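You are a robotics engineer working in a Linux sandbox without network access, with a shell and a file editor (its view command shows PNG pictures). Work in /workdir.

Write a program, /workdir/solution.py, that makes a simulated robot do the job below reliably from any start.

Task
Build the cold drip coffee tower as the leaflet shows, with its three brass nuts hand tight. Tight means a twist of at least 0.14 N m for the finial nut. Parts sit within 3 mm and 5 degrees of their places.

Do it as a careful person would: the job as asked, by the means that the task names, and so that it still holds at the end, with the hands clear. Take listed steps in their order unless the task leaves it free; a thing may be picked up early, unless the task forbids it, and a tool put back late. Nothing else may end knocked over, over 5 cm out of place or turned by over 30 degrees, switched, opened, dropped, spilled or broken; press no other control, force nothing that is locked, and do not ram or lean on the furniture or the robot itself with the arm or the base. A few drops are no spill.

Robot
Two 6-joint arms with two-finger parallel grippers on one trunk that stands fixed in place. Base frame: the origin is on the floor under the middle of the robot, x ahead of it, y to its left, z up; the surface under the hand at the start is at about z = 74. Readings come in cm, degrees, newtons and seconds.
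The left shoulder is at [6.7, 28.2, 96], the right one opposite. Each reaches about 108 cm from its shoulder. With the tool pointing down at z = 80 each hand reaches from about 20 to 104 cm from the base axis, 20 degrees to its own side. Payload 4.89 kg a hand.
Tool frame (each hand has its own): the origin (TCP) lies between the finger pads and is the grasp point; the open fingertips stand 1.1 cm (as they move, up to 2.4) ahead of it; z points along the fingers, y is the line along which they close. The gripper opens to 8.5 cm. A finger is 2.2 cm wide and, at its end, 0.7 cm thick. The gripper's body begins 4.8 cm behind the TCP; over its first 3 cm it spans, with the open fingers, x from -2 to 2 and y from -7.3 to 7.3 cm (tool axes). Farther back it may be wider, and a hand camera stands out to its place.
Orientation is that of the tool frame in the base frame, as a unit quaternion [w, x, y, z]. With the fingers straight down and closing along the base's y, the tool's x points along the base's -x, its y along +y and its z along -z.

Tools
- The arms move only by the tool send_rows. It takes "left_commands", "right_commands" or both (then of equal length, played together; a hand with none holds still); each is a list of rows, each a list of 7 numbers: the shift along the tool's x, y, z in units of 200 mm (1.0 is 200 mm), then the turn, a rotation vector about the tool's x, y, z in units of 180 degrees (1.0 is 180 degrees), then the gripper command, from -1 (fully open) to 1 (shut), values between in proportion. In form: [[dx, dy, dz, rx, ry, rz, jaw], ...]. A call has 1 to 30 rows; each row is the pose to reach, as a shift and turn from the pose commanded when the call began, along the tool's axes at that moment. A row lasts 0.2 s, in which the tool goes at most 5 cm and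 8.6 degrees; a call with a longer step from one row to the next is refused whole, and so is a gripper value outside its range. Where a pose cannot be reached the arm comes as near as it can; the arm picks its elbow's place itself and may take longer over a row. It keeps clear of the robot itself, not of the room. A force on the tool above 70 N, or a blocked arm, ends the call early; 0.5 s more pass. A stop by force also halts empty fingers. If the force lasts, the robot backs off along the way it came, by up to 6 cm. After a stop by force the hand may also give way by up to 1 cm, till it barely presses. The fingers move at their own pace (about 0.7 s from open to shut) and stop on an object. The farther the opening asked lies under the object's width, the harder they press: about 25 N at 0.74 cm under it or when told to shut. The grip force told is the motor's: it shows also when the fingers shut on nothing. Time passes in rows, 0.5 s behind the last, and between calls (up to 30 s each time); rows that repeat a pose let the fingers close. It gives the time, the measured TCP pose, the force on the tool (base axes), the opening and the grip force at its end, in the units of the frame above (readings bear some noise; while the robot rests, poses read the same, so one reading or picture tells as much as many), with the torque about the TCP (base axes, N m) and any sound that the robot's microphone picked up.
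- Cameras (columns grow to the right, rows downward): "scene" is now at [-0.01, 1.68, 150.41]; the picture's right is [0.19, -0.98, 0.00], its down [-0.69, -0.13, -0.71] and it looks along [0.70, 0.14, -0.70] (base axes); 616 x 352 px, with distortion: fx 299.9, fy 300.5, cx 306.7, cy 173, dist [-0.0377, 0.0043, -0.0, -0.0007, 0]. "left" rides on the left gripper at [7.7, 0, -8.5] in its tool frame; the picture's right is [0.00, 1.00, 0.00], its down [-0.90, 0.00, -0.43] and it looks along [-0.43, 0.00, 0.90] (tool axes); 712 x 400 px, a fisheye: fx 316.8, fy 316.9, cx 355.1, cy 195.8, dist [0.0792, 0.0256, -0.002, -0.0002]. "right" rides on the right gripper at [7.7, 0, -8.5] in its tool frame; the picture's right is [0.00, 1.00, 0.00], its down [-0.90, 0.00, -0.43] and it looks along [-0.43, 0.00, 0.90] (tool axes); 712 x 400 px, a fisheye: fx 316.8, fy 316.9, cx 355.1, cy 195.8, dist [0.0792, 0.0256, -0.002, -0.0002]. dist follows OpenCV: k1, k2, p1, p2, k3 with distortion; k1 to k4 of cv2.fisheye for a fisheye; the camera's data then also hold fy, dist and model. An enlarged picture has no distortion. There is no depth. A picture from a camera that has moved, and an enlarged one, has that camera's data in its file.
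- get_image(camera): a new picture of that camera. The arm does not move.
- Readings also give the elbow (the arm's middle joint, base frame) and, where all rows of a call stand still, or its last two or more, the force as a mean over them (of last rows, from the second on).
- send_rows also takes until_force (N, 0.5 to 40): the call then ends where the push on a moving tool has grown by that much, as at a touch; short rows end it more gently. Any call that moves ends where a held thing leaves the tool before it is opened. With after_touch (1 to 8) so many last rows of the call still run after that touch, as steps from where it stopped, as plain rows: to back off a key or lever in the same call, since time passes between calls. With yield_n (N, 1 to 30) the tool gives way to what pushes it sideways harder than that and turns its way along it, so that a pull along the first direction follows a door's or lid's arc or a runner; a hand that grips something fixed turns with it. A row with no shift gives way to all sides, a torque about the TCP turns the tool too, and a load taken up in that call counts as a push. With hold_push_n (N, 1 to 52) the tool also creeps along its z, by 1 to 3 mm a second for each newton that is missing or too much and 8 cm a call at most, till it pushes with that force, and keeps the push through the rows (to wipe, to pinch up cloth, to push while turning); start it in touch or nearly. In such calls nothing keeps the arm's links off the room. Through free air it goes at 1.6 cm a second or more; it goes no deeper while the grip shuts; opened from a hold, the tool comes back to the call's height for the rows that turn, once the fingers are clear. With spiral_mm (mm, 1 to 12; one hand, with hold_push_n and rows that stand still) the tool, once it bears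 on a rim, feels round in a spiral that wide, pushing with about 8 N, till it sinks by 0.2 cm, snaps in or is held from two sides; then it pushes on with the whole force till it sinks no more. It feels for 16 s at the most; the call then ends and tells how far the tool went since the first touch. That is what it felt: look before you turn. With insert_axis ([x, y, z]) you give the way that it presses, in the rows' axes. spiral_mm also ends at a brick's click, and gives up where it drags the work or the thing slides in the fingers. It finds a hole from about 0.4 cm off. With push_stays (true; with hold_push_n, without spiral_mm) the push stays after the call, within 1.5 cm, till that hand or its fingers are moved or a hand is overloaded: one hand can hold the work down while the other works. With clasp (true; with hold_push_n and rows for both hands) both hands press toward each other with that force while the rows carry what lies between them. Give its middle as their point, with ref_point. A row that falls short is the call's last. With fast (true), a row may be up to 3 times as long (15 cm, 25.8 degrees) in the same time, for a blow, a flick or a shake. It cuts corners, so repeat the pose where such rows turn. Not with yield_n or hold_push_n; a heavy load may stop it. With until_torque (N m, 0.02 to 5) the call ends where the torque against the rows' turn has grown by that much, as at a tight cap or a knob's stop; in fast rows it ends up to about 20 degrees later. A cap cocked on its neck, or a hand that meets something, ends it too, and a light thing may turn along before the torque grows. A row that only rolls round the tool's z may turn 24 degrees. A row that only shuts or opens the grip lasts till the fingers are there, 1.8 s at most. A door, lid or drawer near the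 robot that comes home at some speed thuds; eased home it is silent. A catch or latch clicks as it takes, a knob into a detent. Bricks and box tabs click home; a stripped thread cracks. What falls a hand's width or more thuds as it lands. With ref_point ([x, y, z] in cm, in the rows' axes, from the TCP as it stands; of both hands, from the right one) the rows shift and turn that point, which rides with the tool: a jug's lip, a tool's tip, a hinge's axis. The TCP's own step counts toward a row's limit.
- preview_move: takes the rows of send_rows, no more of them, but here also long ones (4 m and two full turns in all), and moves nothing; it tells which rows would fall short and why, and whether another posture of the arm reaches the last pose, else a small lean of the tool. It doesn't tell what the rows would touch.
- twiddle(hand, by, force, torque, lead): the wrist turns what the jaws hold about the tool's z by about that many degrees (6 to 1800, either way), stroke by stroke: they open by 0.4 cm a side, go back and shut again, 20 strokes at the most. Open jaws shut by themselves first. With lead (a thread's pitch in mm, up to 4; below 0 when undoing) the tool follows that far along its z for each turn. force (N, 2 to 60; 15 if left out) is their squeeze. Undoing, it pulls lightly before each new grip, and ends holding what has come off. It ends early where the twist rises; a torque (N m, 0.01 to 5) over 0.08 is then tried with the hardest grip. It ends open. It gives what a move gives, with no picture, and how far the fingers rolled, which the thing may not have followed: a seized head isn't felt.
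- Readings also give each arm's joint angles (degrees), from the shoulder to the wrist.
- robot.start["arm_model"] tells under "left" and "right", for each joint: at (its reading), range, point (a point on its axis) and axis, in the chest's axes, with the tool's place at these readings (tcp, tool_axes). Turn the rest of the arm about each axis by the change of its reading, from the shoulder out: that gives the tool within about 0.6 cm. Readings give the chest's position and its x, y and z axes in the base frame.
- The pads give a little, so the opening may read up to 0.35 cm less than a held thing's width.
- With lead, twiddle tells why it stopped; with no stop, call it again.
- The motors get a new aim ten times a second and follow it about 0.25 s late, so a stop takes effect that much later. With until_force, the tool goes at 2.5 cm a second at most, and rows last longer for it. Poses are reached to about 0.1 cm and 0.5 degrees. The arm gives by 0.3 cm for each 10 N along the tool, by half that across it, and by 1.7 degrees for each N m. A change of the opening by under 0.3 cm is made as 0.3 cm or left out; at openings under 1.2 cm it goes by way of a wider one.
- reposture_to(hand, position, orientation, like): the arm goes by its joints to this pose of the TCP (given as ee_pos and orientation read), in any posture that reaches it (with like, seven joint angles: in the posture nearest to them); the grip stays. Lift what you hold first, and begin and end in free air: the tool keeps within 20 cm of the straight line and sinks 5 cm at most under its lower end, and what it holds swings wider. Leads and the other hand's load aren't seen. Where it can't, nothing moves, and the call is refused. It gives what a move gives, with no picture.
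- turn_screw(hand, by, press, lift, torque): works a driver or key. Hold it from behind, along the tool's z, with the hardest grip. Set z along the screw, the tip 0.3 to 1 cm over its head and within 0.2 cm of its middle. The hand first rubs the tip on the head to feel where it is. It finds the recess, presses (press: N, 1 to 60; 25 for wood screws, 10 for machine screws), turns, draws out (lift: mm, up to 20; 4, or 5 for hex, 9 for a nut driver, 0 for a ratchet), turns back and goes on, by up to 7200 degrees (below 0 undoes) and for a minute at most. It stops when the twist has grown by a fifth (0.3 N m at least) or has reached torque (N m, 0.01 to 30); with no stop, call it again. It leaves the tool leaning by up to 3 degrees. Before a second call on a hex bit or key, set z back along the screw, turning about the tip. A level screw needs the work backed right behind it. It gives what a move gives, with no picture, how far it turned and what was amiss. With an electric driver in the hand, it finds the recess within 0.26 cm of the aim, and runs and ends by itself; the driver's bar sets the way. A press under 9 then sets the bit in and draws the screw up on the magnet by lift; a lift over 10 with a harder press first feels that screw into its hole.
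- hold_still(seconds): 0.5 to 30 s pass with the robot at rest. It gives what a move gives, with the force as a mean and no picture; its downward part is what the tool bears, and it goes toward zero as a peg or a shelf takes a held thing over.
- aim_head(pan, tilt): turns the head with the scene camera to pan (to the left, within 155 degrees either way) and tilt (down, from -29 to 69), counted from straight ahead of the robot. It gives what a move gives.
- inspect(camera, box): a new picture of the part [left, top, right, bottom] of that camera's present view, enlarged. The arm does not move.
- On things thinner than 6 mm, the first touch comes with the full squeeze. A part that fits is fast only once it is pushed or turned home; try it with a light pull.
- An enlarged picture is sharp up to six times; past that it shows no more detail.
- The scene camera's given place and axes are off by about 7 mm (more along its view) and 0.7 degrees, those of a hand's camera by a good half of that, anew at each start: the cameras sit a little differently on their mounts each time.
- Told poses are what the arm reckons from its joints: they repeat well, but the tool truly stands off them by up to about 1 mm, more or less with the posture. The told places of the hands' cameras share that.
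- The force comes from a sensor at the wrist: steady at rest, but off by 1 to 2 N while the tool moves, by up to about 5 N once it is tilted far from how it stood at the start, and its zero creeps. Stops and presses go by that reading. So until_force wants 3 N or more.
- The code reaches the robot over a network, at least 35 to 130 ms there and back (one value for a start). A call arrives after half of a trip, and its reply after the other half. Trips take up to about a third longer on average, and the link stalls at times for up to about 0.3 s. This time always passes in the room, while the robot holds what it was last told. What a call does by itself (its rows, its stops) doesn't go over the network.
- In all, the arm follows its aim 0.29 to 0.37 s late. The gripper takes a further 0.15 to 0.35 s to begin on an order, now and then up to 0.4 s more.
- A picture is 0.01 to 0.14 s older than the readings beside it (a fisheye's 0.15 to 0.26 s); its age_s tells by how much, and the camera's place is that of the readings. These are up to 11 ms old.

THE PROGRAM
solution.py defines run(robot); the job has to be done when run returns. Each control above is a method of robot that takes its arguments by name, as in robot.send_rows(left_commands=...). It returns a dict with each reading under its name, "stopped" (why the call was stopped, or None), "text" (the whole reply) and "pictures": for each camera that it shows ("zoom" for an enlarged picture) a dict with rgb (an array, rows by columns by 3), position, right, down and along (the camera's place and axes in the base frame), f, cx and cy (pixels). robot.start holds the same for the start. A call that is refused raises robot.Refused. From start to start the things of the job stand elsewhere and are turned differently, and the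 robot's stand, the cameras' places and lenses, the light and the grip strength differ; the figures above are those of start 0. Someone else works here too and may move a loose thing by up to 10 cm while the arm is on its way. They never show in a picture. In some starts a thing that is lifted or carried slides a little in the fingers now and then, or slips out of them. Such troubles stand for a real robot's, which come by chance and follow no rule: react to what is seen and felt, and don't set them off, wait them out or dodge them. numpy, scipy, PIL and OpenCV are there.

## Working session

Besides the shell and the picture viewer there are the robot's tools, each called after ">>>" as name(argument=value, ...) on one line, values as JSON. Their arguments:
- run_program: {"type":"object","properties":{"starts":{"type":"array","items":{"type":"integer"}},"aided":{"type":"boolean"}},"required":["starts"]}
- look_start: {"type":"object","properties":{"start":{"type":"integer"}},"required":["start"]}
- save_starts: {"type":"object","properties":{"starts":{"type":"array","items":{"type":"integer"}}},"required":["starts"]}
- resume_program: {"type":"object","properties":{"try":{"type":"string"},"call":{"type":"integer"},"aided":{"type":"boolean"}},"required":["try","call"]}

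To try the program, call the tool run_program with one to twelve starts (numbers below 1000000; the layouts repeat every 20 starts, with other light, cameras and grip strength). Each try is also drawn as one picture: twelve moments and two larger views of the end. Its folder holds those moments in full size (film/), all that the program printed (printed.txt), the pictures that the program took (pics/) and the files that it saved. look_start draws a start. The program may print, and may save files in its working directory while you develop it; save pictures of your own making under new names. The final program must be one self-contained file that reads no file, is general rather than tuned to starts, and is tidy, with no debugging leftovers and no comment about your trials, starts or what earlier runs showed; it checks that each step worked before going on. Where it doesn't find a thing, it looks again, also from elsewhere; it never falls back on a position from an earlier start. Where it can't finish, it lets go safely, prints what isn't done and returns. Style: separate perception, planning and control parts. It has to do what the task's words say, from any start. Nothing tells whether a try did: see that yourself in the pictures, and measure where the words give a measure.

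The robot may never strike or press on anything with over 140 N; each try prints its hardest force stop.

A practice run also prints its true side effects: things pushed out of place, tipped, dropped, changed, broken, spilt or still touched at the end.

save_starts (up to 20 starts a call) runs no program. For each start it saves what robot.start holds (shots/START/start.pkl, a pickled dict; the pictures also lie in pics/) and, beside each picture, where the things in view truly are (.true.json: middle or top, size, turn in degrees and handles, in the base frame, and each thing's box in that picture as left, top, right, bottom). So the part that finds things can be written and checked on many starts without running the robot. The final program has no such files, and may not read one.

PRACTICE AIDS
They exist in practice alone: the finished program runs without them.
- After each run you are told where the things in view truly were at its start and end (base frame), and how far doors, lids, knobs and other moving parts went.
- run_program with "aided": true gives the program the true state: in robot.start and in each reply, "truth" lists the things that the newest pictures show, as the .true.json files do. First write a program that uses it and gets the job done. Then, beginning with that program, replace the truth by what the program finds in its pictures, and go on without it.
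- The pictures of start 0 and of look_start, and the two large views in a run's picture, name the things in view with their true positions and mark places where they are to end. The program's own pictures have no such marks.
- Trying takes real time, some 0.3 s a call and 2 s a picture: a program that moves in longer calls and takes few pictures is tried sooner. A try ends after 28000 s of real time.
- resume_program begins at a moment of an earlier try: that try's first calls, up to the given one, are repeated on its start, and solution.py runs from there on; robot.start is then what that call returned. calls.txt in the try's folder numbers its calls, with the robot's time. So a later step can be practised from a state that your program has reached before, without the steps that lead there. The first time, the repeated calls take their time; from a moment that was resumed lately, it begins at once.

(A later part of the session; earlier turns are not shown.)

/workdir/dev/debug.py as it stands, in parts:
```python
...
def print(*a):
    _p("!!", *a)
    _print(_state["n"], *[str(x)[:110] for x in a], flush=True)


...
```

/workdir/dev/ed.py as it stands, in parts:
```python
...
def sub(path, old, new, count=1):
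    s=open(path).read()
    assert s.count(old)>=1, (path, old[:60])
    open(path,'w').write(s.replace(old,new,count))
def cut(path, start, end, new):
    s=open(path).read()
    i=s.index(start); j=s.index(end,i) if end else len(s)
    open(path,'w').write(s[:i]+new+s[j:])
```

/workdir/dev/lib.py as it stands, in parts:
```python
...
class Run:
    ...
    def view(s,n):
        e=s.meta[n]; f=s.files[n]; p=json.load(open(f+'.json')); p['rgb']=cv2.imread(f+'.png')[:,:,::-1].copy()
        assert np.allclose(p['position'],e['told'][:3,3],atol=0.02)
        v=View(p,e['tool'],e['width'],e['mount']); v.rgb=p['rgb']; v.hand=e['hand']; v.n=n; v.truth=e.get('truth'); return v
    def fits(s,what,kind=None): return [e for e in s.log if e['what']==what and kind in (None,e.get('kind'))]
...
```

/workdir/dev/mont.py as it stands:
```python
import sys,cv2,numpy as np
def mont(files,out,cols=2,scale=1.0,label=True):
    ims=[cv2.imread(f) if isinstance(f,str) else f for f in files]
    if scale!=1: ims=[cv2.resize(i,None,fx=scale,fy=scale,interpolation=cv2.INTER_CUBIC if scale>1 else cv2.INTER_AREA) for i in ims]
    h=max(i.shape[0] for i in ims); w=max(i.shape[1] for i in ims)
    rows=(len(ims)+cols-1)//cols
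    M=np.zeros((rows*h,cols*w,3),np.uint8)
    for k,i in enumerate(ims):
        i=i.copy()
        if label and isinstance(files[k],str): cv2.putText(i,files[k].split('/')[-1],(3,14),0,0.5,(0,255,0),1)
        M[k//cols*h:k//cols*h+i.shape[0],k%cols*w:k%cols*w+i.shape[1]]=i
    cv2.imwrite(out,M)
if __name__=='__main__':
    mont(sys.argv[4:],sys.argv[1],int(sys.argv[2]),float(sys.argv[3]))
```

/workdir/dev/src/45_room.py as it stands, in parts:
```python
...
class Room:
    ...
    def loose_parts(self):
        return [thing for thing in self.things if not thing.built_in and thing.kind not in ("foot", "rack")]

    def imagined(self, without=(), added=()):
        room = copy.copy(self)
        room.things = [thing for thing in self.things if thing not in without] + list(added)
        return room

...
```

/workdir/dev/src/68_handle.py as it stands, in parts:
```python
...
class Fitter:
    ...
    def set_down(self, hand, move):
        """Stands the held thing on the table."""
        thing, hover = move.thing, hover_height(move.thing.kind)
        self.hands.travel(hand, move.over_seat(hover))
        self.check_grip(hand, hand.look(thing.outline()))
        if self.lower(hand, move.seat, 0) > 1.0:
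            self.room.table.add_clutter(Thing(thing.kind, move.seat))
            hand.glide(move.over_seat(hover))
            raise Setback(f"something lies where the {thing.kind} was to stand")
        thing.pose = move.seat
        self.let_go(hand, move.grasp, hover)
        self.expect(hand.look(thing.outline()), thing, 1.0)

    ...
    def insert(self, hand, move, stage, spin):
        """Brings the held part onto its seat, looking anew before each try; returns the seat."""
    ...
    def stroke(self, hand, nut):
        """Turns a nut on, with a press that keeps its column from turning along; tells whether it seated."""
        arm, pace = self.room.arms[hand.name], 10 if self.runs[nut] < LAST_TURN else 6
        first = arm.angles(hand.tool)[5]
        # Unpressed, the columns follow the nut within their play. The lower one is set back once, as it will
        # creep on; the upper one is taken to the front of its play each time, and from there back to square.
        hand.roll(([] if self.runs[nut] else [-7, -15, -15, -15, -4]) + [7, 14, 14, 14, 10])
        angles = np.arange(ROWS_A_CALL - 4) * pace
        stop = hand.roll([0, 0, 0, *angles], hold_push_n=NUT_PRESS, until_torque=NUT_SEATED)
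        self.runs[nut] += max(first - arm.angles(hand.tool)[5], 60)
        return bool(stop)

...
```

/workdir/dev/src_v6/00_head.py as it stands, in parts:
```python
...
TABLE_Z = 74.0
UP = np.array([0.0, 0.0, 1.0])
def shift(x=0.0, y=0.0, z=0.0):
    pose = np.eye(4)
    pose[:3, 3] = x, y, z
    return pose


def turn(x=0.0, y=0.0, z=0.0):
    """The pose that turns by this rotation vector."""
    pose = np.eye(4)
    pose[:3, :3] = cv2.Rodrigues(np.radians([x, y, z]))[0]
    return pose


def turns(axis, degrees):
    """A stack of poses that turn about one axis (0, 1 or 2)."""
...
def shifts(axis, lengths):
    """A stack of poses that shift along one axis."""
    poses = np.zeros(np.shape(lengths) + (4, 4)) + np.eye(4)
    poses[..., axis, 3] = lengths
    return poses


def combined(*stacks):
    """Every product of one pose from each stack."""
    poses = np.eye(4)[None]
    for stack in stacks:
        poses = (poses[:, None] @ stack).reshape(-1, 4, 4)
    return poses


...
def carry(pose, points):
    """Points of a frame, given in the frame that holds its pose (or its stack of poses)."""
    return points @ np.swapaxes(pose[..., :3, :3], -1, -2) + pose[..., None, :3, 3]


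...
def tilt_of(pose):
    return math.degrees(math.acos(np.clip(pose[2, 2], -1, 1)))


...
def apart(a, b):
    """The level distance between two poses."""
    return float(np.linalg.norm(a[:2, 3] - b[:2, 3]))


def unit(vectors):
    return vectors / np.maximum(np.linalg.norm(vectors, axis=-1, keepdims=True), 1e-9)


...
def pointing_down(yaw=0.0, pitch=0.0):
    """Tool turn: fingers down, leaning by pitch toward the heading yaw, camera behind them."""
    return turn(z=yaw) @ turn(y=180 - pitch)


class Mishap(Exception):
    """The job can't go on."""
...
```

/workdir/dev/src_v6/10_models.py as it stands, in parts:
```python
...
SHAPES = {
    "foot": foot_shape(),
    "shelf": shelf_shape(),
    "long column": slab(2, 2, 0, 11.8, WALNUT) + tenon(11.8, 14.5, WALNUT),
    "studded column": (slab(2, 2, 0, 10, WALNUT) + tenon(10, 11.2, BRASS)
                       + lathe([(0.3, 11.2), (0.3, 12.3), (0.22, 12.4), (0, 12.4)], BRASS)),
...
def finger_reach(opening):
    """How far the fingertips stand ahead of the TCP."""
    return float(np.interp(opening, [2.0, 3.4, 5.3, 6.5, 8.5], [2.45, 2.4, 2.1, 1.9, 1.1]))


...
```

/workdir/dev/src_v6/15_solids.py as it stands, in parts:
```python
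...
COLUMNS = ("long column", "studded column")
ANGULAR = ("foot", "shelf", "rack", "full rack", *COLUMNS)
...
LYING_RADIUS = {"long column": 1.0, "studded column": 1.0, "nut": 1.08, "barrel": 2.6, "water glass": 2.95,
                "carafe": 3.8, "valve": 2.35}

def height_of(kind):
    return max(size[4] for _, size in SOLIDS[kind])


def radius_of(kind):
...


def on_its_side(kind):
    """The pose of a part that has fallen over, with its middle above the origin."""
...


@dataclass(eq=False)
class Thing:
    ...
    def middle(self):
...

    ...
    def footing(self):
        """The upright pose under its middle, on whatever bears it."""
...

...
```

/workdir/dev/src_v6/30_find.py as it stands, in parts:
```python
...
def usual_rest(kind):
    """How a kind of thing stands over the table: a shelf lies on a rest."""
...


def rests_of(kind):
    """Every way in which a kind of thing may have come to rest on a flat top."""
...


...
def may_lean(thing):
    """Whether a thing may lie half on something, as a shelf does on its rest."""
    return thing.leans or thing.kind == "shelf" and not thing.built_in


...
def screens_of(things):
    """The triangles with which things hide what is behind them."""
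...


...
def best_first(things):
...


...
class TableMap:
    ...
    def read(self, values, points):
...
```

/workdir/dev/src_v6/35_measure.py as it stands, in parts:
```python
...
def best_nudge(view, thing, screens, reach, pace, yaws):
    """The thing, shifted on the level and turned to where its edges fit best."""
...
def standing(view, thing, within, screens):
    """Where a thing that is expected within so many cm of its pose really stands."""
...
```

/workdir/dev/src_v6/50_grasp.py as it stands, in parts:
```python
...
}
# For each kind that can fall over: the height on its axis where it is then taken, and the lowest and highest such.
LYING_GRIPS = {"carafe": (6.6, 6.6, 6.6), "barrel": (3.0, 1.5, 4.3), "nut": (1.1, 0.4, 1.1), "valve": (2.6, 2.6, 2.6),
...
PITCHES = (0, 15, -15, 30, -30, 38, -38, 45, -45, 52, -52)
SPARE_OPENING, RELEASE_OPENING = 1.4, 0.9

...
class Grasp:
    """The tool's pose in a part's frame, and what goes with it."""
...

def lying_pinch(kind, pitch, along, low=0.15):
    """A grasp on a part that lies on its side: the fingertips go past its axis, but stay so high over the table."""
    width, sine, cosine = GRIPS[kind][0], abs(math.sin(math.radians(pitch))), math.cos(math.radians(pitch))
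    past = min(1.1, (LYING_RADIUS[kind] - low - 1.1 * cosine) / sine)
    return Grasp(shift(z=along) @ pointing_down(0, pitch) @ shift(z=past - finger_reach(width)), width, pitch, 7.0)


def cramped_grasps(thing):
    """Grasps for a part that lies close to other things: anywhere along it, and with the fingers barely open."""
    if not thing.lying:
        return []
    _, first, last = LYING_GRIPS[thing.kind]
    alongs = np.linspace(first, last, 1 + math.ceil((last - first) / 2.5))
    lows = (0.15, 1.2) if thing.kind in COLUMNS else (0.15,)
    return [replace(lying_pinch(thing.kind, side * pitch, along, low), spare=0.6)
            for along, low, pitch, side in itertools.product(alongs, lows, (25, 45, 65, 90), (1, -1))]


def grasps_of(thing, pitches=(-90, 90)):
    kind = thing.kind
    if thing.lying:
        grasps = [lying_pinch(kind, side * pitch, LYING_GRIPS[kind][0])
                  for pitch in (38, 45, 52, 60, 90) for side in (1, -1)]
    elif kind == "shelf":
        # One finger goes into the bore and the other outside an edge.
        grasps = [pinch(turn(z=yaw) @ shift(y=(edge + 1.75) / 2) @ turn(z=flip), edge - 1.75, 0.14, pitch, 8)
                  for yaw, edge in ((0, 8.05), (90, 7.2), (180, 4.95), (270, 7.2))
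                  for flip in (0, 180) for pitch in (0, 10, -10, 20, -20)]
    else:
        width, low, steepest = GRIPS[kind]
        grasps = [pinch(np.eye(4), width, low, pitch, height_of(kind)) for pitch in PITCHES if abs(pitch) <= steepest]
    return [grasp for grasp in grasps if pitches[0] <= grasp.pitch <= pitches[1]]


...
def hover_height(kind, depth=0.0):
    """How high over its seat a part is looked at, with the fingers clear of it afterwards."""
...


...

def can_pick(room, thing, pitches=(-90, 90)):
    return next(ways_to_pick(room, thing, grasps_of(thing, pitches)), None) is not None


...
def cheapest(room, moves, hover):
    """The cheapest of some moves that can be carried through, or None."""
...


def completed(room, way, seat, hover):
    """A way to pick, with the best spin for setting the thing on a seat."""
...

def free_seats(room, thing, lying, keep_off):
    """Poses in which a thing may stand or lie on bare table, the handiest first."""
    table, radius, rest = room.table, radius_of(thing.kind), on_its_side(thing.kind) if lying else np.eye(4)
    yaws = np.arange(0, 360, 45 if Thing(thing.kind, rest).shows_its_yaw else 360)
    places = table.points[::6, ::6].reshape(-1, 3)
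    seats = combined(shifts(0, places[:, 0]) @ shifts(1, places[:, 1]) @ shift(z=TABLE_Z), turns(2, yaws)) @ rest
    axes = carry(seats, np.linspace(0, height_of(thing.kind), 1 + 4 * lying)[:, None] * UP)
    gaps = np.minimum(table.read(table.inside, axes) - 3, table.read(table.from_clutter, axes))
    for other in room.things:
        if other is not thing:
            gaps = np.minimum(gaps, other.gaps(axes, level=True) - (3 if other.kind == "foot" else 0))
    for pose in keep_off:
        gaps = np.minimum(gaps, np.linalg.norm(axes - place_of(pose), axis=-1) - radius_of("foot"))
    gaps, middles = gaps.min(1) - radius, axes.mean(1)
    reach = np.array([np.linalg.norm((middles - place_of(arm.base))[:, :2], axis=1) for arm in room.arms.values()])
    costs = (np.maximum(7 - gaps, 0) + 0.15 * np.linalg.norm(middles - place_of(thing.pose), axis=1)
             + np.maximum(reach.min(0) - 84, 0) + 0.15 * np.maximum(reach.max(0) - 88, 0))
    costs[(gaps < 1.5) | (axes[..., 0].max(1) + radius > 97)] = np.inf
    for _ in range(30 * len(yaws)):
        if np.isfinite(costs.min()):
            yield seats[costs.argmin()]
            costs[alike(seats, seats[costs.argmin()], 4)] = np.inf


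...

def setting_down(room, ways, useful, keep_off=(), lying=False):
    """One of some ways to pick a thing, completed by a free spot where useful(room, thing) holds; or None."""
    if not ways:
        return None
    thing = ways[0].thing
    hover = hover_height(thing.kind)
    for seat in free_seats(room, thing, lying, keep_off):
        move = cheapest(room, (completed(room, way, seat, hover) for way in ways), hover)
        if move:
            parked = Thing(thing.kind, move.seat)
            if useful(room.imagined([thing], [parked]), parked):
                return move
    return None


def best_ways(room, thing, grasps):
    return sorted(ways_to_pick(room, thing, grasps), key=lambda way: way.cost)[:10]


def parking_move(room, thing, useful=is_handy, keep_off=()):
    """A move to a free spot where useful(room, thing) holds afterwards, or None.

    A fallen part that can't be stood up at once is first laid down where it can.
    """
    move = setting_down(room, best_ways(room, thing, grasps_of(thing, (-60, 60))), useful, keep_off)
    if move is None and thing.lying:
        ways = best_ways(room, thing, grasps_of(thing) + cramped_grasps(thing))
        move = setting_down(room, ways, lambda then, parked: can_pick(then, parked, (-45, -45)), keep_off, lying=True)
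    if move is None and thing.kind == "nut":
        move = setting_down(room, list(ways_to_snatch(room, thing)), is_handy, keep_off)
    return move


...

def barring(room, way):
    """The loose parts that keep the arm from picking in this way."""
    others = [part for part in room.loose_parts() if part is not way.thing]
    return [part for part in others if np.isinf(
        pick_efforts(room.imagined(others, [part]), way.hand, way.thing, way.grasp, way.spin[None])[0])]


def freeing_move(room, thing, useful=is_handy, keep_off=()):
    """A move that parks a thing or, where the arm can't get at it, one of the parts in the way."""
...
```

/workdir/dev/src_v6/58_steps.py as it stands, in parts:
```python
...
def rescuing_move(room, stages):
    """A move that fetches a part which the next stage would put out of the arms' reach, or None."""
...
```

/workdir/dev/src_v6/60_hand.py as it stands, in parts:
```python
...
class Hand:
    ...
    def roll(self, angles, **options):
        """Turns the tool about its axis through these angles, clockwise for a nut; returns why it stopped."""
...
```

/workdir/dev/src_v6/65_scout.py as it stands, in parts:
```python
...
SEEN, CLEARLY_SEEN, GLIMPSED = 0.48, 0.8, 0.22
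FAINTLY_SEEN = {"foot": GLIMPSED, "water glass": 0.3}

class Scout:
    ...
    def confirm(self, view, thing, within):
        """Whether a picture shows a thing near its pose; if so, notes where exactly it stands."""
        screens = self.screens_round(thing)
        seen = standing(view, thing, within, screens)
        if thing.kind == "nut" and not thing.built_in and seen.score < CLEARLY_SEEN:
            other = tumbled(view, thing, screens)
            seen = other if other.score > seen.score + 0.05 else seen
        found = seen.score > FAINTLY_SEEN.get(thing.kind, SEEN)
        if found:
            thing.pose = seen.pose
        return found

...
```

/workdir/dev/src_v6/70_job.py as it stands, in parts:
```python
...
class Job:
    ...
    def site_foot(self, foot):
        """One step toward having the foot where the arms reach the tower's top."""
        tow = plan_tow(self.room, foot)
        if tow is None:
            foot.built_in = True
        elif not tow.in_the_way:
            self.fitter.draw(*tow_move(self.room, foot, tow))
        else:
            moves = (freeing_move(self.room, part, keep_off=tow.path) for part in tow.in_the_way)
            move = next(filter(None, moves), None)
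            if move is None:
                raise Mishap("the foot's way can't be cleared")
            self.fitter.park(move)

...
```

```bash
cd /workdir; cat dev/src/00_head.py | sed -n 1,140p; cat dev/mc.py; grep -n "on_its_side\|LYING_RADIUS\|\.lying\|footing" dev/src/*.py dev/*.py | cut -c1-170
```

```text
"""Builds the cold drip coffee tower in the order of its leaflet.

Parts of this file: geometry, part models, perception, planning, control, the job.
Lengths are in cm, angles in degrees, and a pose is a 4 x 4 matrix in the base frame.
"""
import copy
import itertools
import math
from collections import Counter
from dataclasses import dataclass, replace
from functools import cached_property

import cv2
import numpy as np
from scipy.integrate import cumulative_trapezoid
from scipy.optimize import linear_sum_assignment
from scipy.spatial.transform import Rotation

# ======================================================================================
# Geometry
# ======================================================================================

HANDS = ("left", "right")
TABLE_Z = 74.0
UP = np.array([0.0, 0.0, 1.0])


def shift(x=0.0, y=0.0, z=0.0):
    pose = np.eye(4)
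    pose[:3, 3] = x, y, z
    return pose


def turn(x=0.0, y=0.0, z=0.0):
    """The pose that turns by this rotation vector."""
    pose = np.eye(4)
    pose[:3, :3] = cv2.Rodrigues(np.radians([x, y, z]))[0]
    return pose


def turns(axis, degrees):
    """A stack of poses that turn about one axis (0, 1 or 2)."""
    angles = np.radians(degrees)
    poses = np.zeros(np.shape(angles) + (4, 4)) + np.eye(4)
    i, j = (axis + 1) % 3, (axis + 2) % 3
    poses[..., i, i] = poses[..., j, j] = np.cos(angles)
    poses[..., j, i], poses[..., i, j] = np.sin(angles), -np.sin(angles)
    return poses


def shifts(axis, lengths):
    """A stack of poses that shift along one axis."""
    poses = np.zeros(np.shape(lengths) + (4, 4)) + np.eye(4)
    poses[..., axis, 3] = lengths
    return poses


def combined(*stacks):
    """Every product of one pose from each stack."""
    poses = np.eye(4)[None]
    for stack in stacks:
        poses = (poses[:, None] @ stack).reshape(-1, 4, 4)
    return poses


def step(values):
    """The pose made of three shifts and a rotation vector."""
    return shift(*values[:3]) @ turn(*values[3:])


def step_values(pose):
    return np.r_[pose[:3, 3], Rotation.from_matrix(pose[:3, :3]).as_rotvec(degrees=True)]


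def between(a, b, share):
    return a @ step(share * step_values(inverse(a) @ b))


def inverse(pose):
    return np.linalg.inv(pose)


def carry(pose, points):
    """Points of a frame, given in the frame that holds its pose (or its stack of poses)."""
    return points @ np.swapaxes(pose[..., :3, :3], -1, -2) + pose[..., None, :3, 3]


def place_of(pose):
    return pose[..., :3, 3]


def yaw_of(pose):
    return math.degrees(math.atan2(pose[1, 0], pose[0, 0]))


def tilt_of(pose):
    return math.degrees(math.acos(np.clip(pose[2, 2], -1, 1)))


def angle_between(a, b):
    return float(np.linalg.norm(step_values(inverse(a) @ b)[3:]))


def level(pose):
    """The upright pose at the same place and yaw."""
    return shift(*place_of(pose)) @ turn(z=yaw_of(pose))


def apart(a, b):
    """The level distance between two poses."""
    return float(np.linalg.norm(a[:2, 3] - b[:2, 3]))


def unit(vectors):
    return vectors / np.maximum(np.linalg.norm(vectors, axis=-1, keepdims=True), 1e-9)


def thinned(rows, count):
    return rows[np.linspace(0, len(rows) - 1, min(count, len(rows))).astype(int)]


def lattice(*axes):
    """Every row of one value from each axis."""
    return np.stack(np.meshgrid(*axes, indexing="ij"), -1).reshape(-1, len(axes))


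def from_to(first, last):
    return np.linspace(first, last, abs(last - first) + 1).round().astype(int)


def either_way(reach, pace):
    return np.arange(-round(reach / pace), round(reach / pace) + 1) * pace


def pointing_down(yaw=0.0, pitch=0.0):
    """Tool turn: fingers down, leaning by pitch toward the heading yaw, camera behind them."""
    return turn(z=yaw) @ turn(y=180 - pitch)


class Mishap(Exception):
"""offline: drop or move the part under way, and see whether the planner still fits it.  mc.py SEED COUNT layouts..."""
exec(open('/workdir/dev/simplan.py').read().split("if __name__")[0])
import os
def rest_cells(tm,shelf):
    p=carry(inverse(level(shelf.pose)@SHELF_MIDDLE),tm.points); x,y=np.abs(p[...,0]),np.abs(p[...,1])
    return (y<5.4)&(np.abs(x-3.7)<0.65)|(x<3.7)&(y<0.65)
def states(s):
    f=f'/tmp/mc_states_{s}.pkl'
    if os.path.exists(f): return pickle.load(open(f,'rb'))
    room=room_of(s); foot=room.of_kind('foot')[0]; log=[]; out=[]
    for it in range(20):
        tow=plan_tow(room,foot)
        if tow is None: break
        if tow.in_the_way:
            m=freeing_move(room,tow.in_the_way[0],keep_off=tow.path); do(room,m,hover_height(m.thing.kind),log)
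        else: foot.pose=tow.path[min(10,len(tow.path)-1)]
    foot.built_in=True; stages=list(LEAFLET)
    while stages:
        m,st=next_move(room,stages); hover=st.hover if st else hover_height(m.thing.kind); t=m.thing
        car=carry(inverse(m.grasp.tool),thinned(SHAPES[t.kind].edges,80)[:,:3]); lifted=shift(z=first_lift(t.kind))@m.taking
        legs=room.imagined([t]).route(m.hand,way_out(m,lifted),m.over_seat(hover),m.grasp.width,car)
        rows=np.array([m.taking,lifted]+[p for leg in legs or [] for p in paced(leg,4)])@inverse(m.grasp.tool)
        out.append(pickle.dumps((room,[LEAFLET.index(x) for x in stages],room.things.index(t),rows)))
        do(room,m,hover,log)
        if st: m.thing.built_in=True; stages=[x for x in stages if x is not st]
    pickle.dump(out,open(f,'wb')); return out
def clear_of(room,t):
    pts=np.r_[t.outline(150),carry(t.pose,thinned(SHAPES[t.kind].faces,80)[:,:3])]
    g=min(min(o.gaps(pts).min(),t.gaps(o.outline(200)).min()) for o in room.things if o is not t)
    low=pts[pts[:,2]<TABLE_Z+1.4]
    return min(g,room.table.read(room.table.from_clutter,low).min()-0.25 if len(low) else 9,room.table.read(room.table.inside,pts).min()-0.5)
def trial(s,rng):
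    st=states(s); k=rng.integers(len(st)); room,idx,i,rows=pickle.loads(st[k]); stages=[LEAFLET[j] for j in idx]; t=room.things[i]
    if t.kind=='shelf' and t.pose[2,3]>74.4: _add(room.table,t)
    mode='move' if rng.random()<0.3 and t.kind not in COLUMNS else 'drop'; start=t.pose
    for it in range(300):
        if mode=='move':
            a=rng.uniform(0,7); t.pose=shift(*(rng.uniform(4,10)*np.array([np.cos(a),np.sin(a)])))@start
            if t.kind=='shelf': t.pose=shift(*t.pose[:2,3],TABLE_Z)@turn(z=yaw_of(t.pose))
            if clear_of(room,t)>1.5 and t.pose[0,3]<108: break
        else:
            p=place_of(rows[rng.integers(len(rows))]); lying=t.kind in LYING_RADIUS and rng.random()<(0.9 if t.kind in (*COLUMNS,'nut') else 0.5)
            d=rng.normal(0,1+0.12*(p[2]-74)+0.03*it,2)
            t.pose=shift(p[0]+d[0],p[1]+d[1],TABLE_Z)@turn(z=rng.uniform(0,360))@(on_its_side(t.kind) if lying else np.eye(4))
            if clear_of(room,t)>0:
                if lying and t.kind not in COLUMNS:
                    way=np.cross(t.pose[:3,2],UP)*rng.choice([-1,1])*0.15
                    for _ in range(int(rng.exponential(6)/0.15)):
                        old=t.pose; t.pose=shift(*way)@t.pose
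                        if clear_of(room,t)<0 or t.middle[0]>104: t.pose=old; break
                break
    else: return
    room.extend_to(t); at=t.middle.round(1); gap=clear_of(room,t); ly=t.lying; blob=pickle.dumps((room,idx,i)); log=[]; t0=time.time()
    near=min((o for o in room.things if o is not t),key=lambda o:o.gaps(t.outline()).min())
    res='ok'
    try:
        for it in range(12):
            m,stg=next_move(room,stages); ts=m.thing; do(room,m,stg.hover if stg else hover_height(ts.kind),[])
            log.append(f'{ts.kind[:4] if stg else ts.kind[:5].upper()}:{m.hand[0]}{m.grasp.pitch or ""}')
            if stg: ts.built_in=True; stages=[x for x in stages if x is not stg]
            if t.built_in: break
        else: res='LOOP'
    except Mishap as e: res='FAIL'
    name=f'{s}_{k}_{rng.integers(9999)}'
    if res!='ok': open(f'/tmp/mc_fail_{name}.pkl','wb').write(blob)
    print(res,name,mode,t.kind,'lying'*ly,at,f'gap {gap:.1f} {near.kind if near.gaps(Thing(t.kind,pickle.loads(blob)[0].things[i].pose).outline()).min()<gap+0.8 else "-"} t={time.time()-t0:.0f}',*log,flush=True)
def _add(tm,t):
    tm.clutter|=rest_cells(tm,t); tm.from_clutter=tm.distances(tm.clutter)
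TableMap.add_clutter=_add
if __name__=='__main__':
    rng=np.random.default_rng(int(sys.argv[1]))
    for s in sys.argv[3:]:
        for _ in range(int(sys.argv[2])): trial(int(s),rng)
dev/src/15_solids.py:33:LYING_RADIUS = {"long column": 1.0, "studded column": 1.0, "nut": 1.08, "barrel": 2.6, "water glass": 2.95,
dev/src/15_solids.py:45:def on_its_side(kind):
dev/src/15_solids.py:47:    return shift(-height_of(kind) / 2, 0, LYING_RADIUS[kind]) @ turn(y=90)
dev/src/15_solids.py:68:    def footing(self):
dev/src/15_solids.py:70:        rise = LYING_RADIUS[self.kind] if self.lying else height_of(self.kind) / 2
dev/src/15_solids.py:75:        return self.lying or self.kind in ANGULAR
dev/src/15_solids.py:84:        if level and self.lying:
dev/src/30_find.py:38:    return [usual_rest(kind)] + ([on_its_side(kind)] if kind in LYING_RADIUS else [])
dev/src/30_find.py:158:    under, points = place_of(thing.footing)[None], np.r_[thing.outline(), [thing.middle]]
dev/src/35_measure.py:47:    rests = [np.eye(4), *turns(2, np.arange(0, 360, 15)) @ on_its_side(thing.kind)]
dev/src/35_measure.py:48:    rough = [best_nudge(view, Thing(thing.kind, thing.footing @ rest), screens, 1.2, 0.08, [0]) for rest in rests]
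dev/src/50_grasp.py:74:    past = min(1.1, (LYING_RADIUS[kind] - low - 1.1 * cosine) / sine)
dev/src/50_grasp.py:80:    if not thing.lying:
dev/src/50_grasp.py:91:    if thing.lying:
dev/src/50_grasp.py:153:    spins = inverse(nut.pose) @ nut.footing @ combined(spins_of("nut"), tools) @ inverse(grasp.tool)
dev/src/50_grasp.py:211:    table, radius, rest = room.table, radius_of(thing.kind), on_its_side(thing.kind) if lying else np.eye(4)
dev/src/50_grasp.py:262:    if move is None and thing.lying:
dev/src/50_grasp.py:272:    for lying in (False, True)[:1 + (move.thing.kind in LYING_RADIUS)]:
dev/src/58_steps.py:84:    righting = (freeing_move(room, part) for part in room.loose_parts() if part.lying)
dev/mc.py:42:            p=place_of(rows[rng.integers(len(rows))]); lying=t.kind in LYING_RADIUS and rng.random()<(0.9 if t.kind in (*COLUMNS,'nut') else 0.5)
dev/mc.py:44:            t.pose=shift(p[0]+d[0],p[1]+d[1],TABLE_Z)@turn(z=rng.uniform(0,360))@(on_its_side(t.kind) if lying else np.eye(4))
dev/mc.py:53:    room.extend_to(t); at=t.middle.round(1); gap=clear_of(room,t); ly=t.lying; blob=pickle.dumps((room,idx,i)); log=[]; t0=time.time()
```

```bash
cd /workdir; python - <<'E'
exec(open('/workdir/dev/ed.py').read())
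cut('15_solids.py','LYING_RADIUS = ','def height_of','''# The parts that are taller than wide lie on their side when they fall. The flat ones turn over, or rest on two rims.
TALL = (*COLUMNS, "nut", "barrel", "water glass", "carafe")
TUMBLED_TILTS = {**dict.fromkeys(TALL, (90,)), "water glass": (90, 180), "funnel": (180,), "spreader": (180,),
                 "filter holder": (55, 90, 180), "valve": (67, 99, 180), "filter disc": (137,), "lid": (148,)}


''')
cut('15_solids.py','def on_its_side','@dataclass','''def lowest_point(kind, pose):
    points = carry(pose, SHAPES[kind].edges[:, :3])
    return points[points[:, 2].argmin()]


def tilted(kind, tilt):
    """The pose of a part that rests at a tilt, with its middle above the origin."""
    pose = turn(y=tilt) @ shift(z=-height_of(kind) / 2)
    return shift(z=-lowest_point(kind, pose)[2]) @ pose


def landing(kind, pose):
    """Where a part ends that is let go in a pose: one that stands tipped on its rim falls upright."""
    if not 10 < tilt_of(pose) < 80:
        return pose
    return shift(*(lowest_point(kind, pose) - (radius_of(kind) + 0.2) * unit(pose[:3, 2] * (1, 1, 0))))


''')
sub('15_solids.py','''        rise = LYING_RADIUS[self.kind] if self.lying else height_of(self.kind) / 2
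        return shift(*(self.middle - rise * UP))
''','''        return shift(*self.middle[:2], lowest_point(self.kind, self.pose)[2])
''')
sub('15_solids.py','''        return self.lying or self.kind in ANGULAR
''','''        return 45 < tilt_of(self.pose) < 170 or self.kind in ANGULAR

    def yaws(self, notch):
        """The turns about the vertical, so far apart, that make a difference to it."""
        return turns(2, np.arange(0, 360, notch if self.shows_its_yaw else 360))
''')
sub('30_find.py','''    return [usual_rest(kind)] + ([on_its_side(kind)] if kind in LYING_RADIUS else [])''',
'''    return [usual_rest(kind)] + [tilted(kind, tilt) for tilt in TUMBLED_TILTS.get(kind, ())]''')
sub('30_find.py','''    """Whether a thing may lie half on something, as a shelf does on its rest."""
    return thing.leans or thing.kind == "shelf" and not thing.built_in''','''    """Whether a thing's tilt is in doubt, as that of a shelf on its rest is."""
    return thing.leans or 7 < tilt_of(thing.pose) % 90 < 83 or thing.kind == "shelf" and not thing.built_in''')
sub('35_measure.py','''    rests = [np.eye(4), *turns(2, np.arange(0, 360, 15)) @ on_its_side(thing.kind)]
''','''    rests = [yaw @ rest for rest in rests_of(thing.kind) for yaw in Thing(thing.kind, rest).yaws(15)]
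''')
cut('50_grasp.py','# For each kind that can fall over','PITCHES','''# For each kind that has tumbled: its width, the height on its axis where it is taken, and the lowest and highest such.
LYING_GRIPS = {
    "carafe": (5.2, 6.6, 6.6, 6.6), "funnel": (5.4, 0.45, 0.45, 0.45), "filter holder": (6.0, 1.55, 1.55, 1.55),
    "filter disc": (5.15, 0.2, 0.2, 0.2), "barrel": (5.2, 3.0, 1.5, 4.3), "spreader": (5.4, 0.15, 0.15, 0.15),
    "nut": (2.2, 1.1, 0.4, 1.1), "valve": (5.0, 1.6, 1.6, 1.6), "water glass": (5.9, 5.5, 4.0, 7.0),
    "lid": (5.9, 1.1, 1.1, 1.1), "long column": (2.0, 7.5, 0.5, 11.3), "studded column": (2.0, 6.0, 0.5, 9.5),
}
''')
sub('50_grasp.py','''SPARE_OPENING, RELEASE''','''LYING_PITCHES, STEEPEST = (38, 45, 52, 60, 90, 105, 120, 128, 135, 180), 66
SPARE_OPENING, RELEASE''')
cut('50_grasp.py','def lying_pinch','    elif kind == "shelf":','''def lying_pinch(kind, pitch, along, low=0.15):
    """A grasp on a part that has tumbled: the fingertips go past its axis, but stay so high over the table."""
    width, sine, cosine = LYING_GRIPS[kind][0], abs(math.sin(math.radians(pitch))), math.cos(math.radians(pitch))
    past = min(1.1, (width / 2 - low - 1.1 * abs(cosine)) / max(sine, 0.1))
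    return Grasp(shift(z=along) @ pointing_down(0, pitch) @ shift(z=past - finger_reach(width)), width, pitch, 7.0)


def cramped_grasps(thing):
    """Grasps for a part that lies close to other things: anywhere along it, and with the fingers barely open."""
    if not thing.lying:
        return []
    _, _, first, last = LYING_GRIPS[thing.kind]
    alongs = np.linspace(first, last, 1 + math.ceil((last - first) / 2.5))
    lows = (0.15, 1.2) if thing.kind in COLUMNS else (0.15,)
    pitches = [pitch for pitch in (25, 45, 65, 90, 115, 135, 155, 180) if -15 < tilt_of(thing.pose) - pitch < STEEPEST]
    return [replace(lying_pinch(thing.kind, side * pitch, along, low), spare=0.6)
            for along, low, pitch, side in itertools.product(alongs, lows, pitches, (1, -1))]


def grasps_of(thing, pitches=(-180, 180)):
    kind = thing.kind
    if thing.lying:
        grasps = [lying_pinch(kind, side * pitch, LYING_GRIPS[kind][1]) for pitch in LYING_PITCHES for side in (1, -1)
                  if -15 < tilt_of(thing.pose) - pitch < STEEPEST]
''')
sub('50_grasp.py','def can_pick(room, thing, pitches=(-90, 90)):','def can_pick(room, thing, pitches=(-180, 180)):')
cut('50_grasp.py','def free_seats','    gaps = np.minimum(table.read(table.inside','''def free_seats(room, thing, tilt, keep_off):
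    """Poses in which a thing may be set on bare table at a tilt, the handiest first."""
    table, radius, rest = room.table, radius_of(thing.kind), tilted(thing.kind, tilt)
    yaws, places = Thing(thing.kind, rest).yaws(45), table.points[::6, ::6].reshape(-1, 3)
    seats = combined(shifts(0, places[:, 0]) @ shifts(1, places[:, 1]) @ shift(z=TABLE_Z), yaws) @ rest
    axes = carry(seats, np.linspace(0, height_of(thing.kind), 5 if tilt else 1)[:, None] * UP)
''')
cut('50_grasp.py','def setting_down','def best_ways','''def can_be_raised(room, thing):
    """Whether a thing stands, or lies so that the leaning tool can turn it upright or most of the way."""
    return any(can_pick(room, thing, (pitch, pitch)) for pitch in (0, -45, 120))


def halfway_tilts(kind):
    """The tilts at which a tumbled part may be set down when it can't be stood up at once; the best first."""
    return ((90,) if kind in TALL else (46, 70)) + (180,) * (180 in TUMBLED_TILTS[kind])


def setting_down(room, ways, useful, keep_off=(), tilt=0):
    """One of some ways to pick a thing, completed by a free spot where useful(room, thing) holds; or None."""
    ways = [way for way in ways if abs(abs(way.grasp.pitch) - tilt) < STEEPEST][:10]
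    if not ways:
        return None
    thing = ways[0].thing
    hover = hover_height(thing.kind)
    for seat in free_seats(room, thing, tilt, keep_off):
        move = cheapest(room, (completed(room, way, seat, hover) for way in ways), hover)
        if move:
            parked = Thing(thing.kind, landing(thing.kind, move.seat))
            if useful(room.imagined([thing], [parked]), parked):
                return move
    return None


''')
sub('50_grasp.py','key=lambda way: way.cost)[:10]\n','key=lambda way: way.cost)\n')
sub('50_grasp.py','''    A fallen part that can't be stood up at once is first laid down where it can.
''','''    A tumbled part that can't be stood up at once is first turned part of the way, or laid where there is room.
''')
sub('50_grasp.py','''        move = setting_down(room, ways, lambda then, parked: can_pick(then, parked, (-45, -45)), keep_off, lying=True)
''','''        move = first_of(setting_down(room, ways, can_be_raised, keep_off, tilt) for tilt in halfway_tilts(thing.kind))
''')
cut('50_grasp.py','    for lying in (False, True)','def barring','''    kind = move.thing.kind
    tilts = (0, *halfway_tilts(kind)) if kind in TUMBLED_TILTS else (0,)
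    shed = first_of(setting_down(room, [move], can_pick, tilt=tilt) for tilt in tilts)
    if shed is None:
        raise Mishap(f"there is no free spot for the {kind}")
    return shed


''')
sub('00_head.py','def lattice','''def first_of(options):
    """The first of some options that isn't None."""
    return next(filter(None, options), None)


def lattice''')
sub('58_steps.py','''    righting = (freeing_move(room, part) for part in room.loose_parts() if part.lying)
    move = next(filter(None, righting), None) or rescuing_move(room, stages)
''','''    righting = first_of(freeing_move(room, part) for part in room.loose_parts() if part.lying)
    move = righting or rescuing_move(room, stages)
''')
sub('70_job.py','''            moves = (freeing_move(self.room, part, keep_off=tow.path) for part in tow.in_the_way)
            move = next(filter(None, moves), None)
''','''            move = first_of(freeing_move(self.room, part, keep_off=tow.path) for part in tow.in_the_way)
''')
sub('68_handle.py','''        thing.pose = move.seat
        self.let_go''','''        thing.pose = landing(thing.kind, move.seat)
        self.let_go''')
sub('68_handle.py','"""Stands the held thing on the table."""','"""Sets the held thing on the table."""')
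sub('65_scout.py','''        if thing.kind == "nut" and not thing.built_in and seen.score < CLEARLY_SEEN:''','''        if thing.kind in EASILY_MISTAKEN and not thing.built_in and seen.score < CLEARLY_SEEN:''')
sub('65_scout.py','''FAINTLY_SEEN = ''','''# From above, these look much the same any way up.
EASILY_MISTAKEN = ("nut", "funnel", "filter holder", "filter disc", "spreader", "valve", "lid")
FAINTLY_SEEN = ''')
# columns: no set-back
cut('68_handle.py','        # Unpressed, the columns follow','        angles = np.arange(ROWS','''        # Unpressed, the column follows the nut: it is taken to the front of its play, and from there back to square.
        hand.roll([7, 14, 14, 14, 9])
''')
E
grep -n "next(filter" dev/src/*.py; sed -i 's/lying=t.kind in LYING_RADIUS and/lying=t.kind in TUMBLED_TILTS and/; s/on_its_side(t.kind)/tilted(t.kind,rng.choice(TUMBLED_TILTS[t.kind]))/; s/if lying and t.kind not in COLUMNS:/if lying and t.kind not in COLUMNS and 80<tilt_of(t.pose)<100:/' dev/mc.py; grep -n "def do" -A14 dev/simplan.py; cat dev/restray.py
python - <<'E'
import sys; sys.path.insert(0,'/workdir/dev')
from lib import *
for k,ts in TUMBLED_TILTS.items(): print(k,[(t,tilted(k,t)[:3,3].round(2).tolist()) for t in ts], tilted(k,0)[:3,3])
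print(tilted('shelf',0)[:3,3], lowest_point('foot',np.eye(4)))
E
```

```text
dev/src/00_head.py:124:    return next(filter(None, options), None)
6:def do(room,m,hover,log):
7-    t=m.thing; T=t.pose@m.spin@m.grasp.tool; a=T@shift(z=-m.grasp.back_off); G=m.seat@m.grasp.tool
8-    if room.route(m.hand,HOMES[m.hand],a,m.grasp.width+1.4) is None: log.append('NOROUTE-IN')
9-    car=carry(inverse(m.grasp.tool),thinned(SHAPES[t.kind].edges,80)[:,:3])
10-    if room.imagined([t]).route(m.hand,way_out(m,shift(z=first_lift(t.kind))@T),shift(z=hover)@G,m.grasp.width,car) is None: log.append('NOROUTE-CARRY')
11-    if t.kind=='shelf' and t.pose[2,3]>74.4: room.table.add_clutter(t)
12-    t.pose=m.seat
13-    if room.route(m.hand,shift(z=hover)@G,HOMES[m.hand],m.grasp.width+.9) is None: log.append('NOROUTE-OUT')
14-def sim(s,jit=0):
15-    room=room_of(s); foot=room.of_kind('foot')[0]; log=[]; t0=time.time(); p0=place_of(foot.pose)[:2].round()
16-    try:
17-        for it in range(20):
18-            tow=plan_tow(room,foot)
19-            if tow is None: break
20-            if tow.in_the_way:
"""replays the recorded searches: restray.py PART(0/1) [run_start ...]"""
exec(open('/workdir/dev/lib.py').read())
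np.set_printoptions(precision=2)
jobs=[]
for d in sorted(glob.glob('/workdir/runs/0[2-9]*')):
    name=d.split('/')[-1]
    if sys.argv[2:] and not any(name.startswith(a) for a in sys.argv[2:]): continue
    if name<'023' or name.startswith('029_start33'): continue
    try: R=Run(int(name[:3]),int(name.split('start')[1]))
    except Exception: continue
    jobs+=[(name,R,e) for e in R.fits('strayed')]
for name,R,e in jobs[int(sys.argv[1])::2]:
    room,st=room_at(R,e['ns'][0]) if R.fits('state') else room_at(Run(29,37),122); known=[Thing(k,p,1,b) for k,p,b,me in e['things']]; t0=time.time()
    r=strayed([R.view(n) for n in e['ns']],e['kind'],known,room.table,e.get('area',WORK_AREA),e.get('perches',[]))
    print(name,e['ns'][0],e['kind'],f'{time.time()-t0:.0f}s',*[f"{t.middle} t{tilt_of(t.pose):.0f}{'~'*t.leans} {t.score:.2f} |" for t in r[:3]],flush=True)
long column [(90, [-7.25, 0.0, 1.0])] [0. 0. 0.]
studded column [(90, [-6.2, 0.0, 1.0])] [0. 0. 0.]
nut [(90, [-1.3, 0.0, 1.09])] [ 0.    0.   -0.02]
barrel [(90, [-2.9, 0.0, 2.6])] [0. 0. 0.]
water glass [(90, [-4.5, 0.0, 2.95]), (180, [-0.0, 0.0, 9.0])] [0. 0. 0.]
carafe [(90, [-4.0, 0.0, 3.8])] [ 0.    0.   -0.05]
funnel [(180, [-0.0, 0.0, 2.0])] [0. 0. 0.]
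spreader [(180, [-0.0, 0.0, 1.7])] [0. 0. 0.]
filter holder [(55, [-1.27, 0.0, 1.56]), (90, [-1.55, 0.0, 3.0]), (180, [-0.0, 0.0, 3.1])] [0. 0. 0.]
valve [(67, [-1.56, 0.0, 1.74]), (99, [-1.68, 0.0, 2.74]), (180, [-0.0, 0.0, 3.4])] [0. 0. 0.]
filter disc [(137, [-0.75, 0.0, 1.97])] [0. 0. 0.]
lid [(148, [-0.74, 0.0, 2.69])] [0. 0. 0.]
[0. 0. 0.] [ 7.81  -5.979  0.42 ]
```

```bash
cd /workdir; sed -i 's/    t.pose=m.seat$/    t.pose=landing(t.kind,m.seat)/' dev/simplan.py; cat > dev/mistake.py <<'E'
"""every recorded close look at a loose flat part: would another way up fit better?"""
exec(open('/workdir/dev/lib.py').read())
for d in sorted(glob.glob('/workdir/runs/0[23][479]_*'))[int(sys.argv[1])::2]:
    name=d.split('/')[-1]
    if name.startswith('029_start33') or name<'024': continue
    try: R=Run(int(name[:3]),int(name.split('start')[1]))
    except Exception: continue
    for e in R.fits('standing'):
        if e['kind'] in EASILY_MISTAKEN and e['kind']!='nut' and not e['built'] and e['score']<0.88 and (e['score']>0.4 or e['n'] in (222,226,277)):
            try: v=R.view(e['n'])
            except Exception: continue
            t=Thing(e['kind'],e['prior']); others=[Thing(k,p) for k,p,b,me in e['things'] if not me and apart(p,t.pose)<14]; t0=time.time()
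            sc=screens_of(others); out=[]
            for rest in rests_of(t.kind):
                rough=best_first(best_nudge(v,Thing(t.kind,t.footing@yaw@rest),sc,1.2,0.08,[0]) for yaw in Thing(t.kind,rest).yaws(15))[0]
                out.append(f'{tilt_of(rest):.0f}:{standing(v,rough,0.35,sc).score:.2f}')
            print(name,e['n'],e['kind'],f"{e['score']:.2f}",*out,f'{time.time()-t0:.1f}s',flush=True)
E
export OMP_NUM_THREADS=1 OPENBLAS_NUM_THREADS=1; (python dev/mistake.py 0 > /tmp/m0.txt 2>&1 & python dev/mistake.py 1 > /tmp/m1.txt 2>&1; wait); cat /tmp/m0.txt /tmp/m1.txt | wc -l; cat /tmp/m0.txt /tmp/m1.txt | python -c "
import sys,re
rows=[]
for l in sys.stdin:
    m=re.findall(r'(\d+):([\d.]+)',l)
    if len(m)>1: rows.append((max(float(b) for a,b in m[1:])-float(m[0][1]),l.strip()))
    else: print(l.strip())
for d,l in sorted(rows,reverse=True)[:14]: print(round(d,2),l)
"; python dev/restray.py 0 037_start52 | head -3
```

```text
61
0.7 037_start52 222 filter holder 0.26 0:0.27 55:0.24 90:0.23 180:0.97 0.6s
0.69 037_start52 277 filter holder 0.28 0:0.28 55:0.26 90:0.13 180:0.97 0.6s
0.67 037_start52 226 filter holder 0.31 0:0.31 55:0.26 90:0.23 180:0.98 0.6s
0.02 024_start25 111 funnel 0.43 0:0.42 180:0.44 0.1s
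0.01 034_start53 607 valve 0.72 0:0.72 67:0.37 99:0.34 180:0.73 0.6s
-0.02 024_start27 576 valve 0.72 0:0.69 67:0.25 99:0.27 180:0.67 0.7s
-0.04 029_start36 567 valve 0.81 0:0.82 67:0.35 99:0.49 180:0.78 0.7s
-0.05 034_start53 604 valve 0.67 0:0.69 67:0.39 99:0.28 180:0.64 0.6s
-0.05 024_start27 590 valve 0.76 0:0.76 67:0.41 99:0.21 180:0.71 0.7s
-0.06 029_start40 224 filter disc 0.84 0:0.83 137:0.77 0.3s
-0.07 037_start47 650 valve 0.75 0:0.75 67:0.40 99:0.26 180:0.68 0.6s
-0.07 024_start27 594 valve 0.81 0:0.81 67:0.41 99:0.34 180:0.74 0.6s
-0.08 034_start51 555 valve 0.83 0:0.83 67:0.48 99:0.41 180:0.75 0.6s
-0.08 034_start42 557 valve 0.83 0:0.83 67:0.49 99:0.52 180:0.75 1.3s
037_start52 191 filter holder 11s [71.57 52.28 75.55] t0 0.71 | [71.71 52.28 75.55] t180 0.54 | [71.86 52.63 75.59] t36 0.53 |
037_start52 211 filter holder 30s [85.76 29.91 75.55] t180 0.54 | [85.74 29.93 75.54] t180~ 0.47 | [85.6  29.77 75.55] t0 0.23 |
037_start52 259 filter holder 15s [85.76 30.   75.55] t180 0.53 | [85.74 29.86 74.83] t33 0.52 | [85.55 30.3  74.53] t46 0.50 |Traceback (most recent call last):
  File "/workdir/dev/restray.py", line 15, in <module>
    print(name,e['ns'][0],e['kind'],f'{time.time()-t0:.0f}s',*[f"{t.middle} t{tilt_of(t.pose):.0f}{'~'*t.leans} {t.score:.2f} |" for t in r[:3]],flush=True)
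    ~~~~~^^^^^^^^^^^^^^^^^^^^^^^^^^^^^^^^^^^^^^^^^^^^^^^^^^^^^^^^^^^^^^^^^^^^^^^^^^^^^^^^^^^^^^^^^^^^^^^^^^^^^^^^^^^^^^^^^^^^^^^^^^^^^^^^^^^^^^^^^^^^^^^^^^^
BrokenPipeError: [Errno 32] Broken pipe
Exception ignored on flushing sys.stdout:
BrokenPipeError: [Errno 32] Broken pipe
```

```bash
cd /workdir; wc -l dev/src/*.py; cat dev/build.sh; ls dev; ls runs | tail -12
```

```text
   156 dev/src/00_head.py
   186 dev/src/10_models.py
   119 dev/src/15_solids.py
   253 dev/src/20_camera.py
   291 dev/src/30_find.py
    95 dev/src/35_measure.py
    77 dev/src/40_arm.py
   121 dev/src/45_room.py
   316 dev/src/50_grasp.py
    97 dev/src/55_tow.py
    97 dev/src/58_steps.py
   156 dev/src/60_hand.py
   133 dev/src/65_scout.py
   195 dev/src/68_handle.py
   111 dev/src/70_job.py
  2403 total
cd /workdir; if [ "$1" = final ]; then cat dev/src/*.py > solution.py; else cat dev/src/*.py dev/debug.py > solution.py; fi; python -c "exec(open('solution.py').read())" && wc -l solution.py
base.py
brief.sh
build.sh
cal1.npy
debug.py
dimfit.py
e1.py
ed.py
evcal.py
evheld.py
fitround.py
lib.py
maps.pkl
mc.py
mcre.py
mcre.sh
meas.py
mistake.py
mkresume.py
mont.py
restray.py
show.py
simall.sh
simplan.py
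src
src_v1
src_v2
src_v3
src_v4a
src_v4b
src_v5
src_v6
stock.pkl
summ.py
survey_mounts.pkl
034_start53
034_start57
035_start57
036_start44
037_start45
037_start46
037_start47
037_start48
037_start49
037_start52
037_start54
037_start70
```

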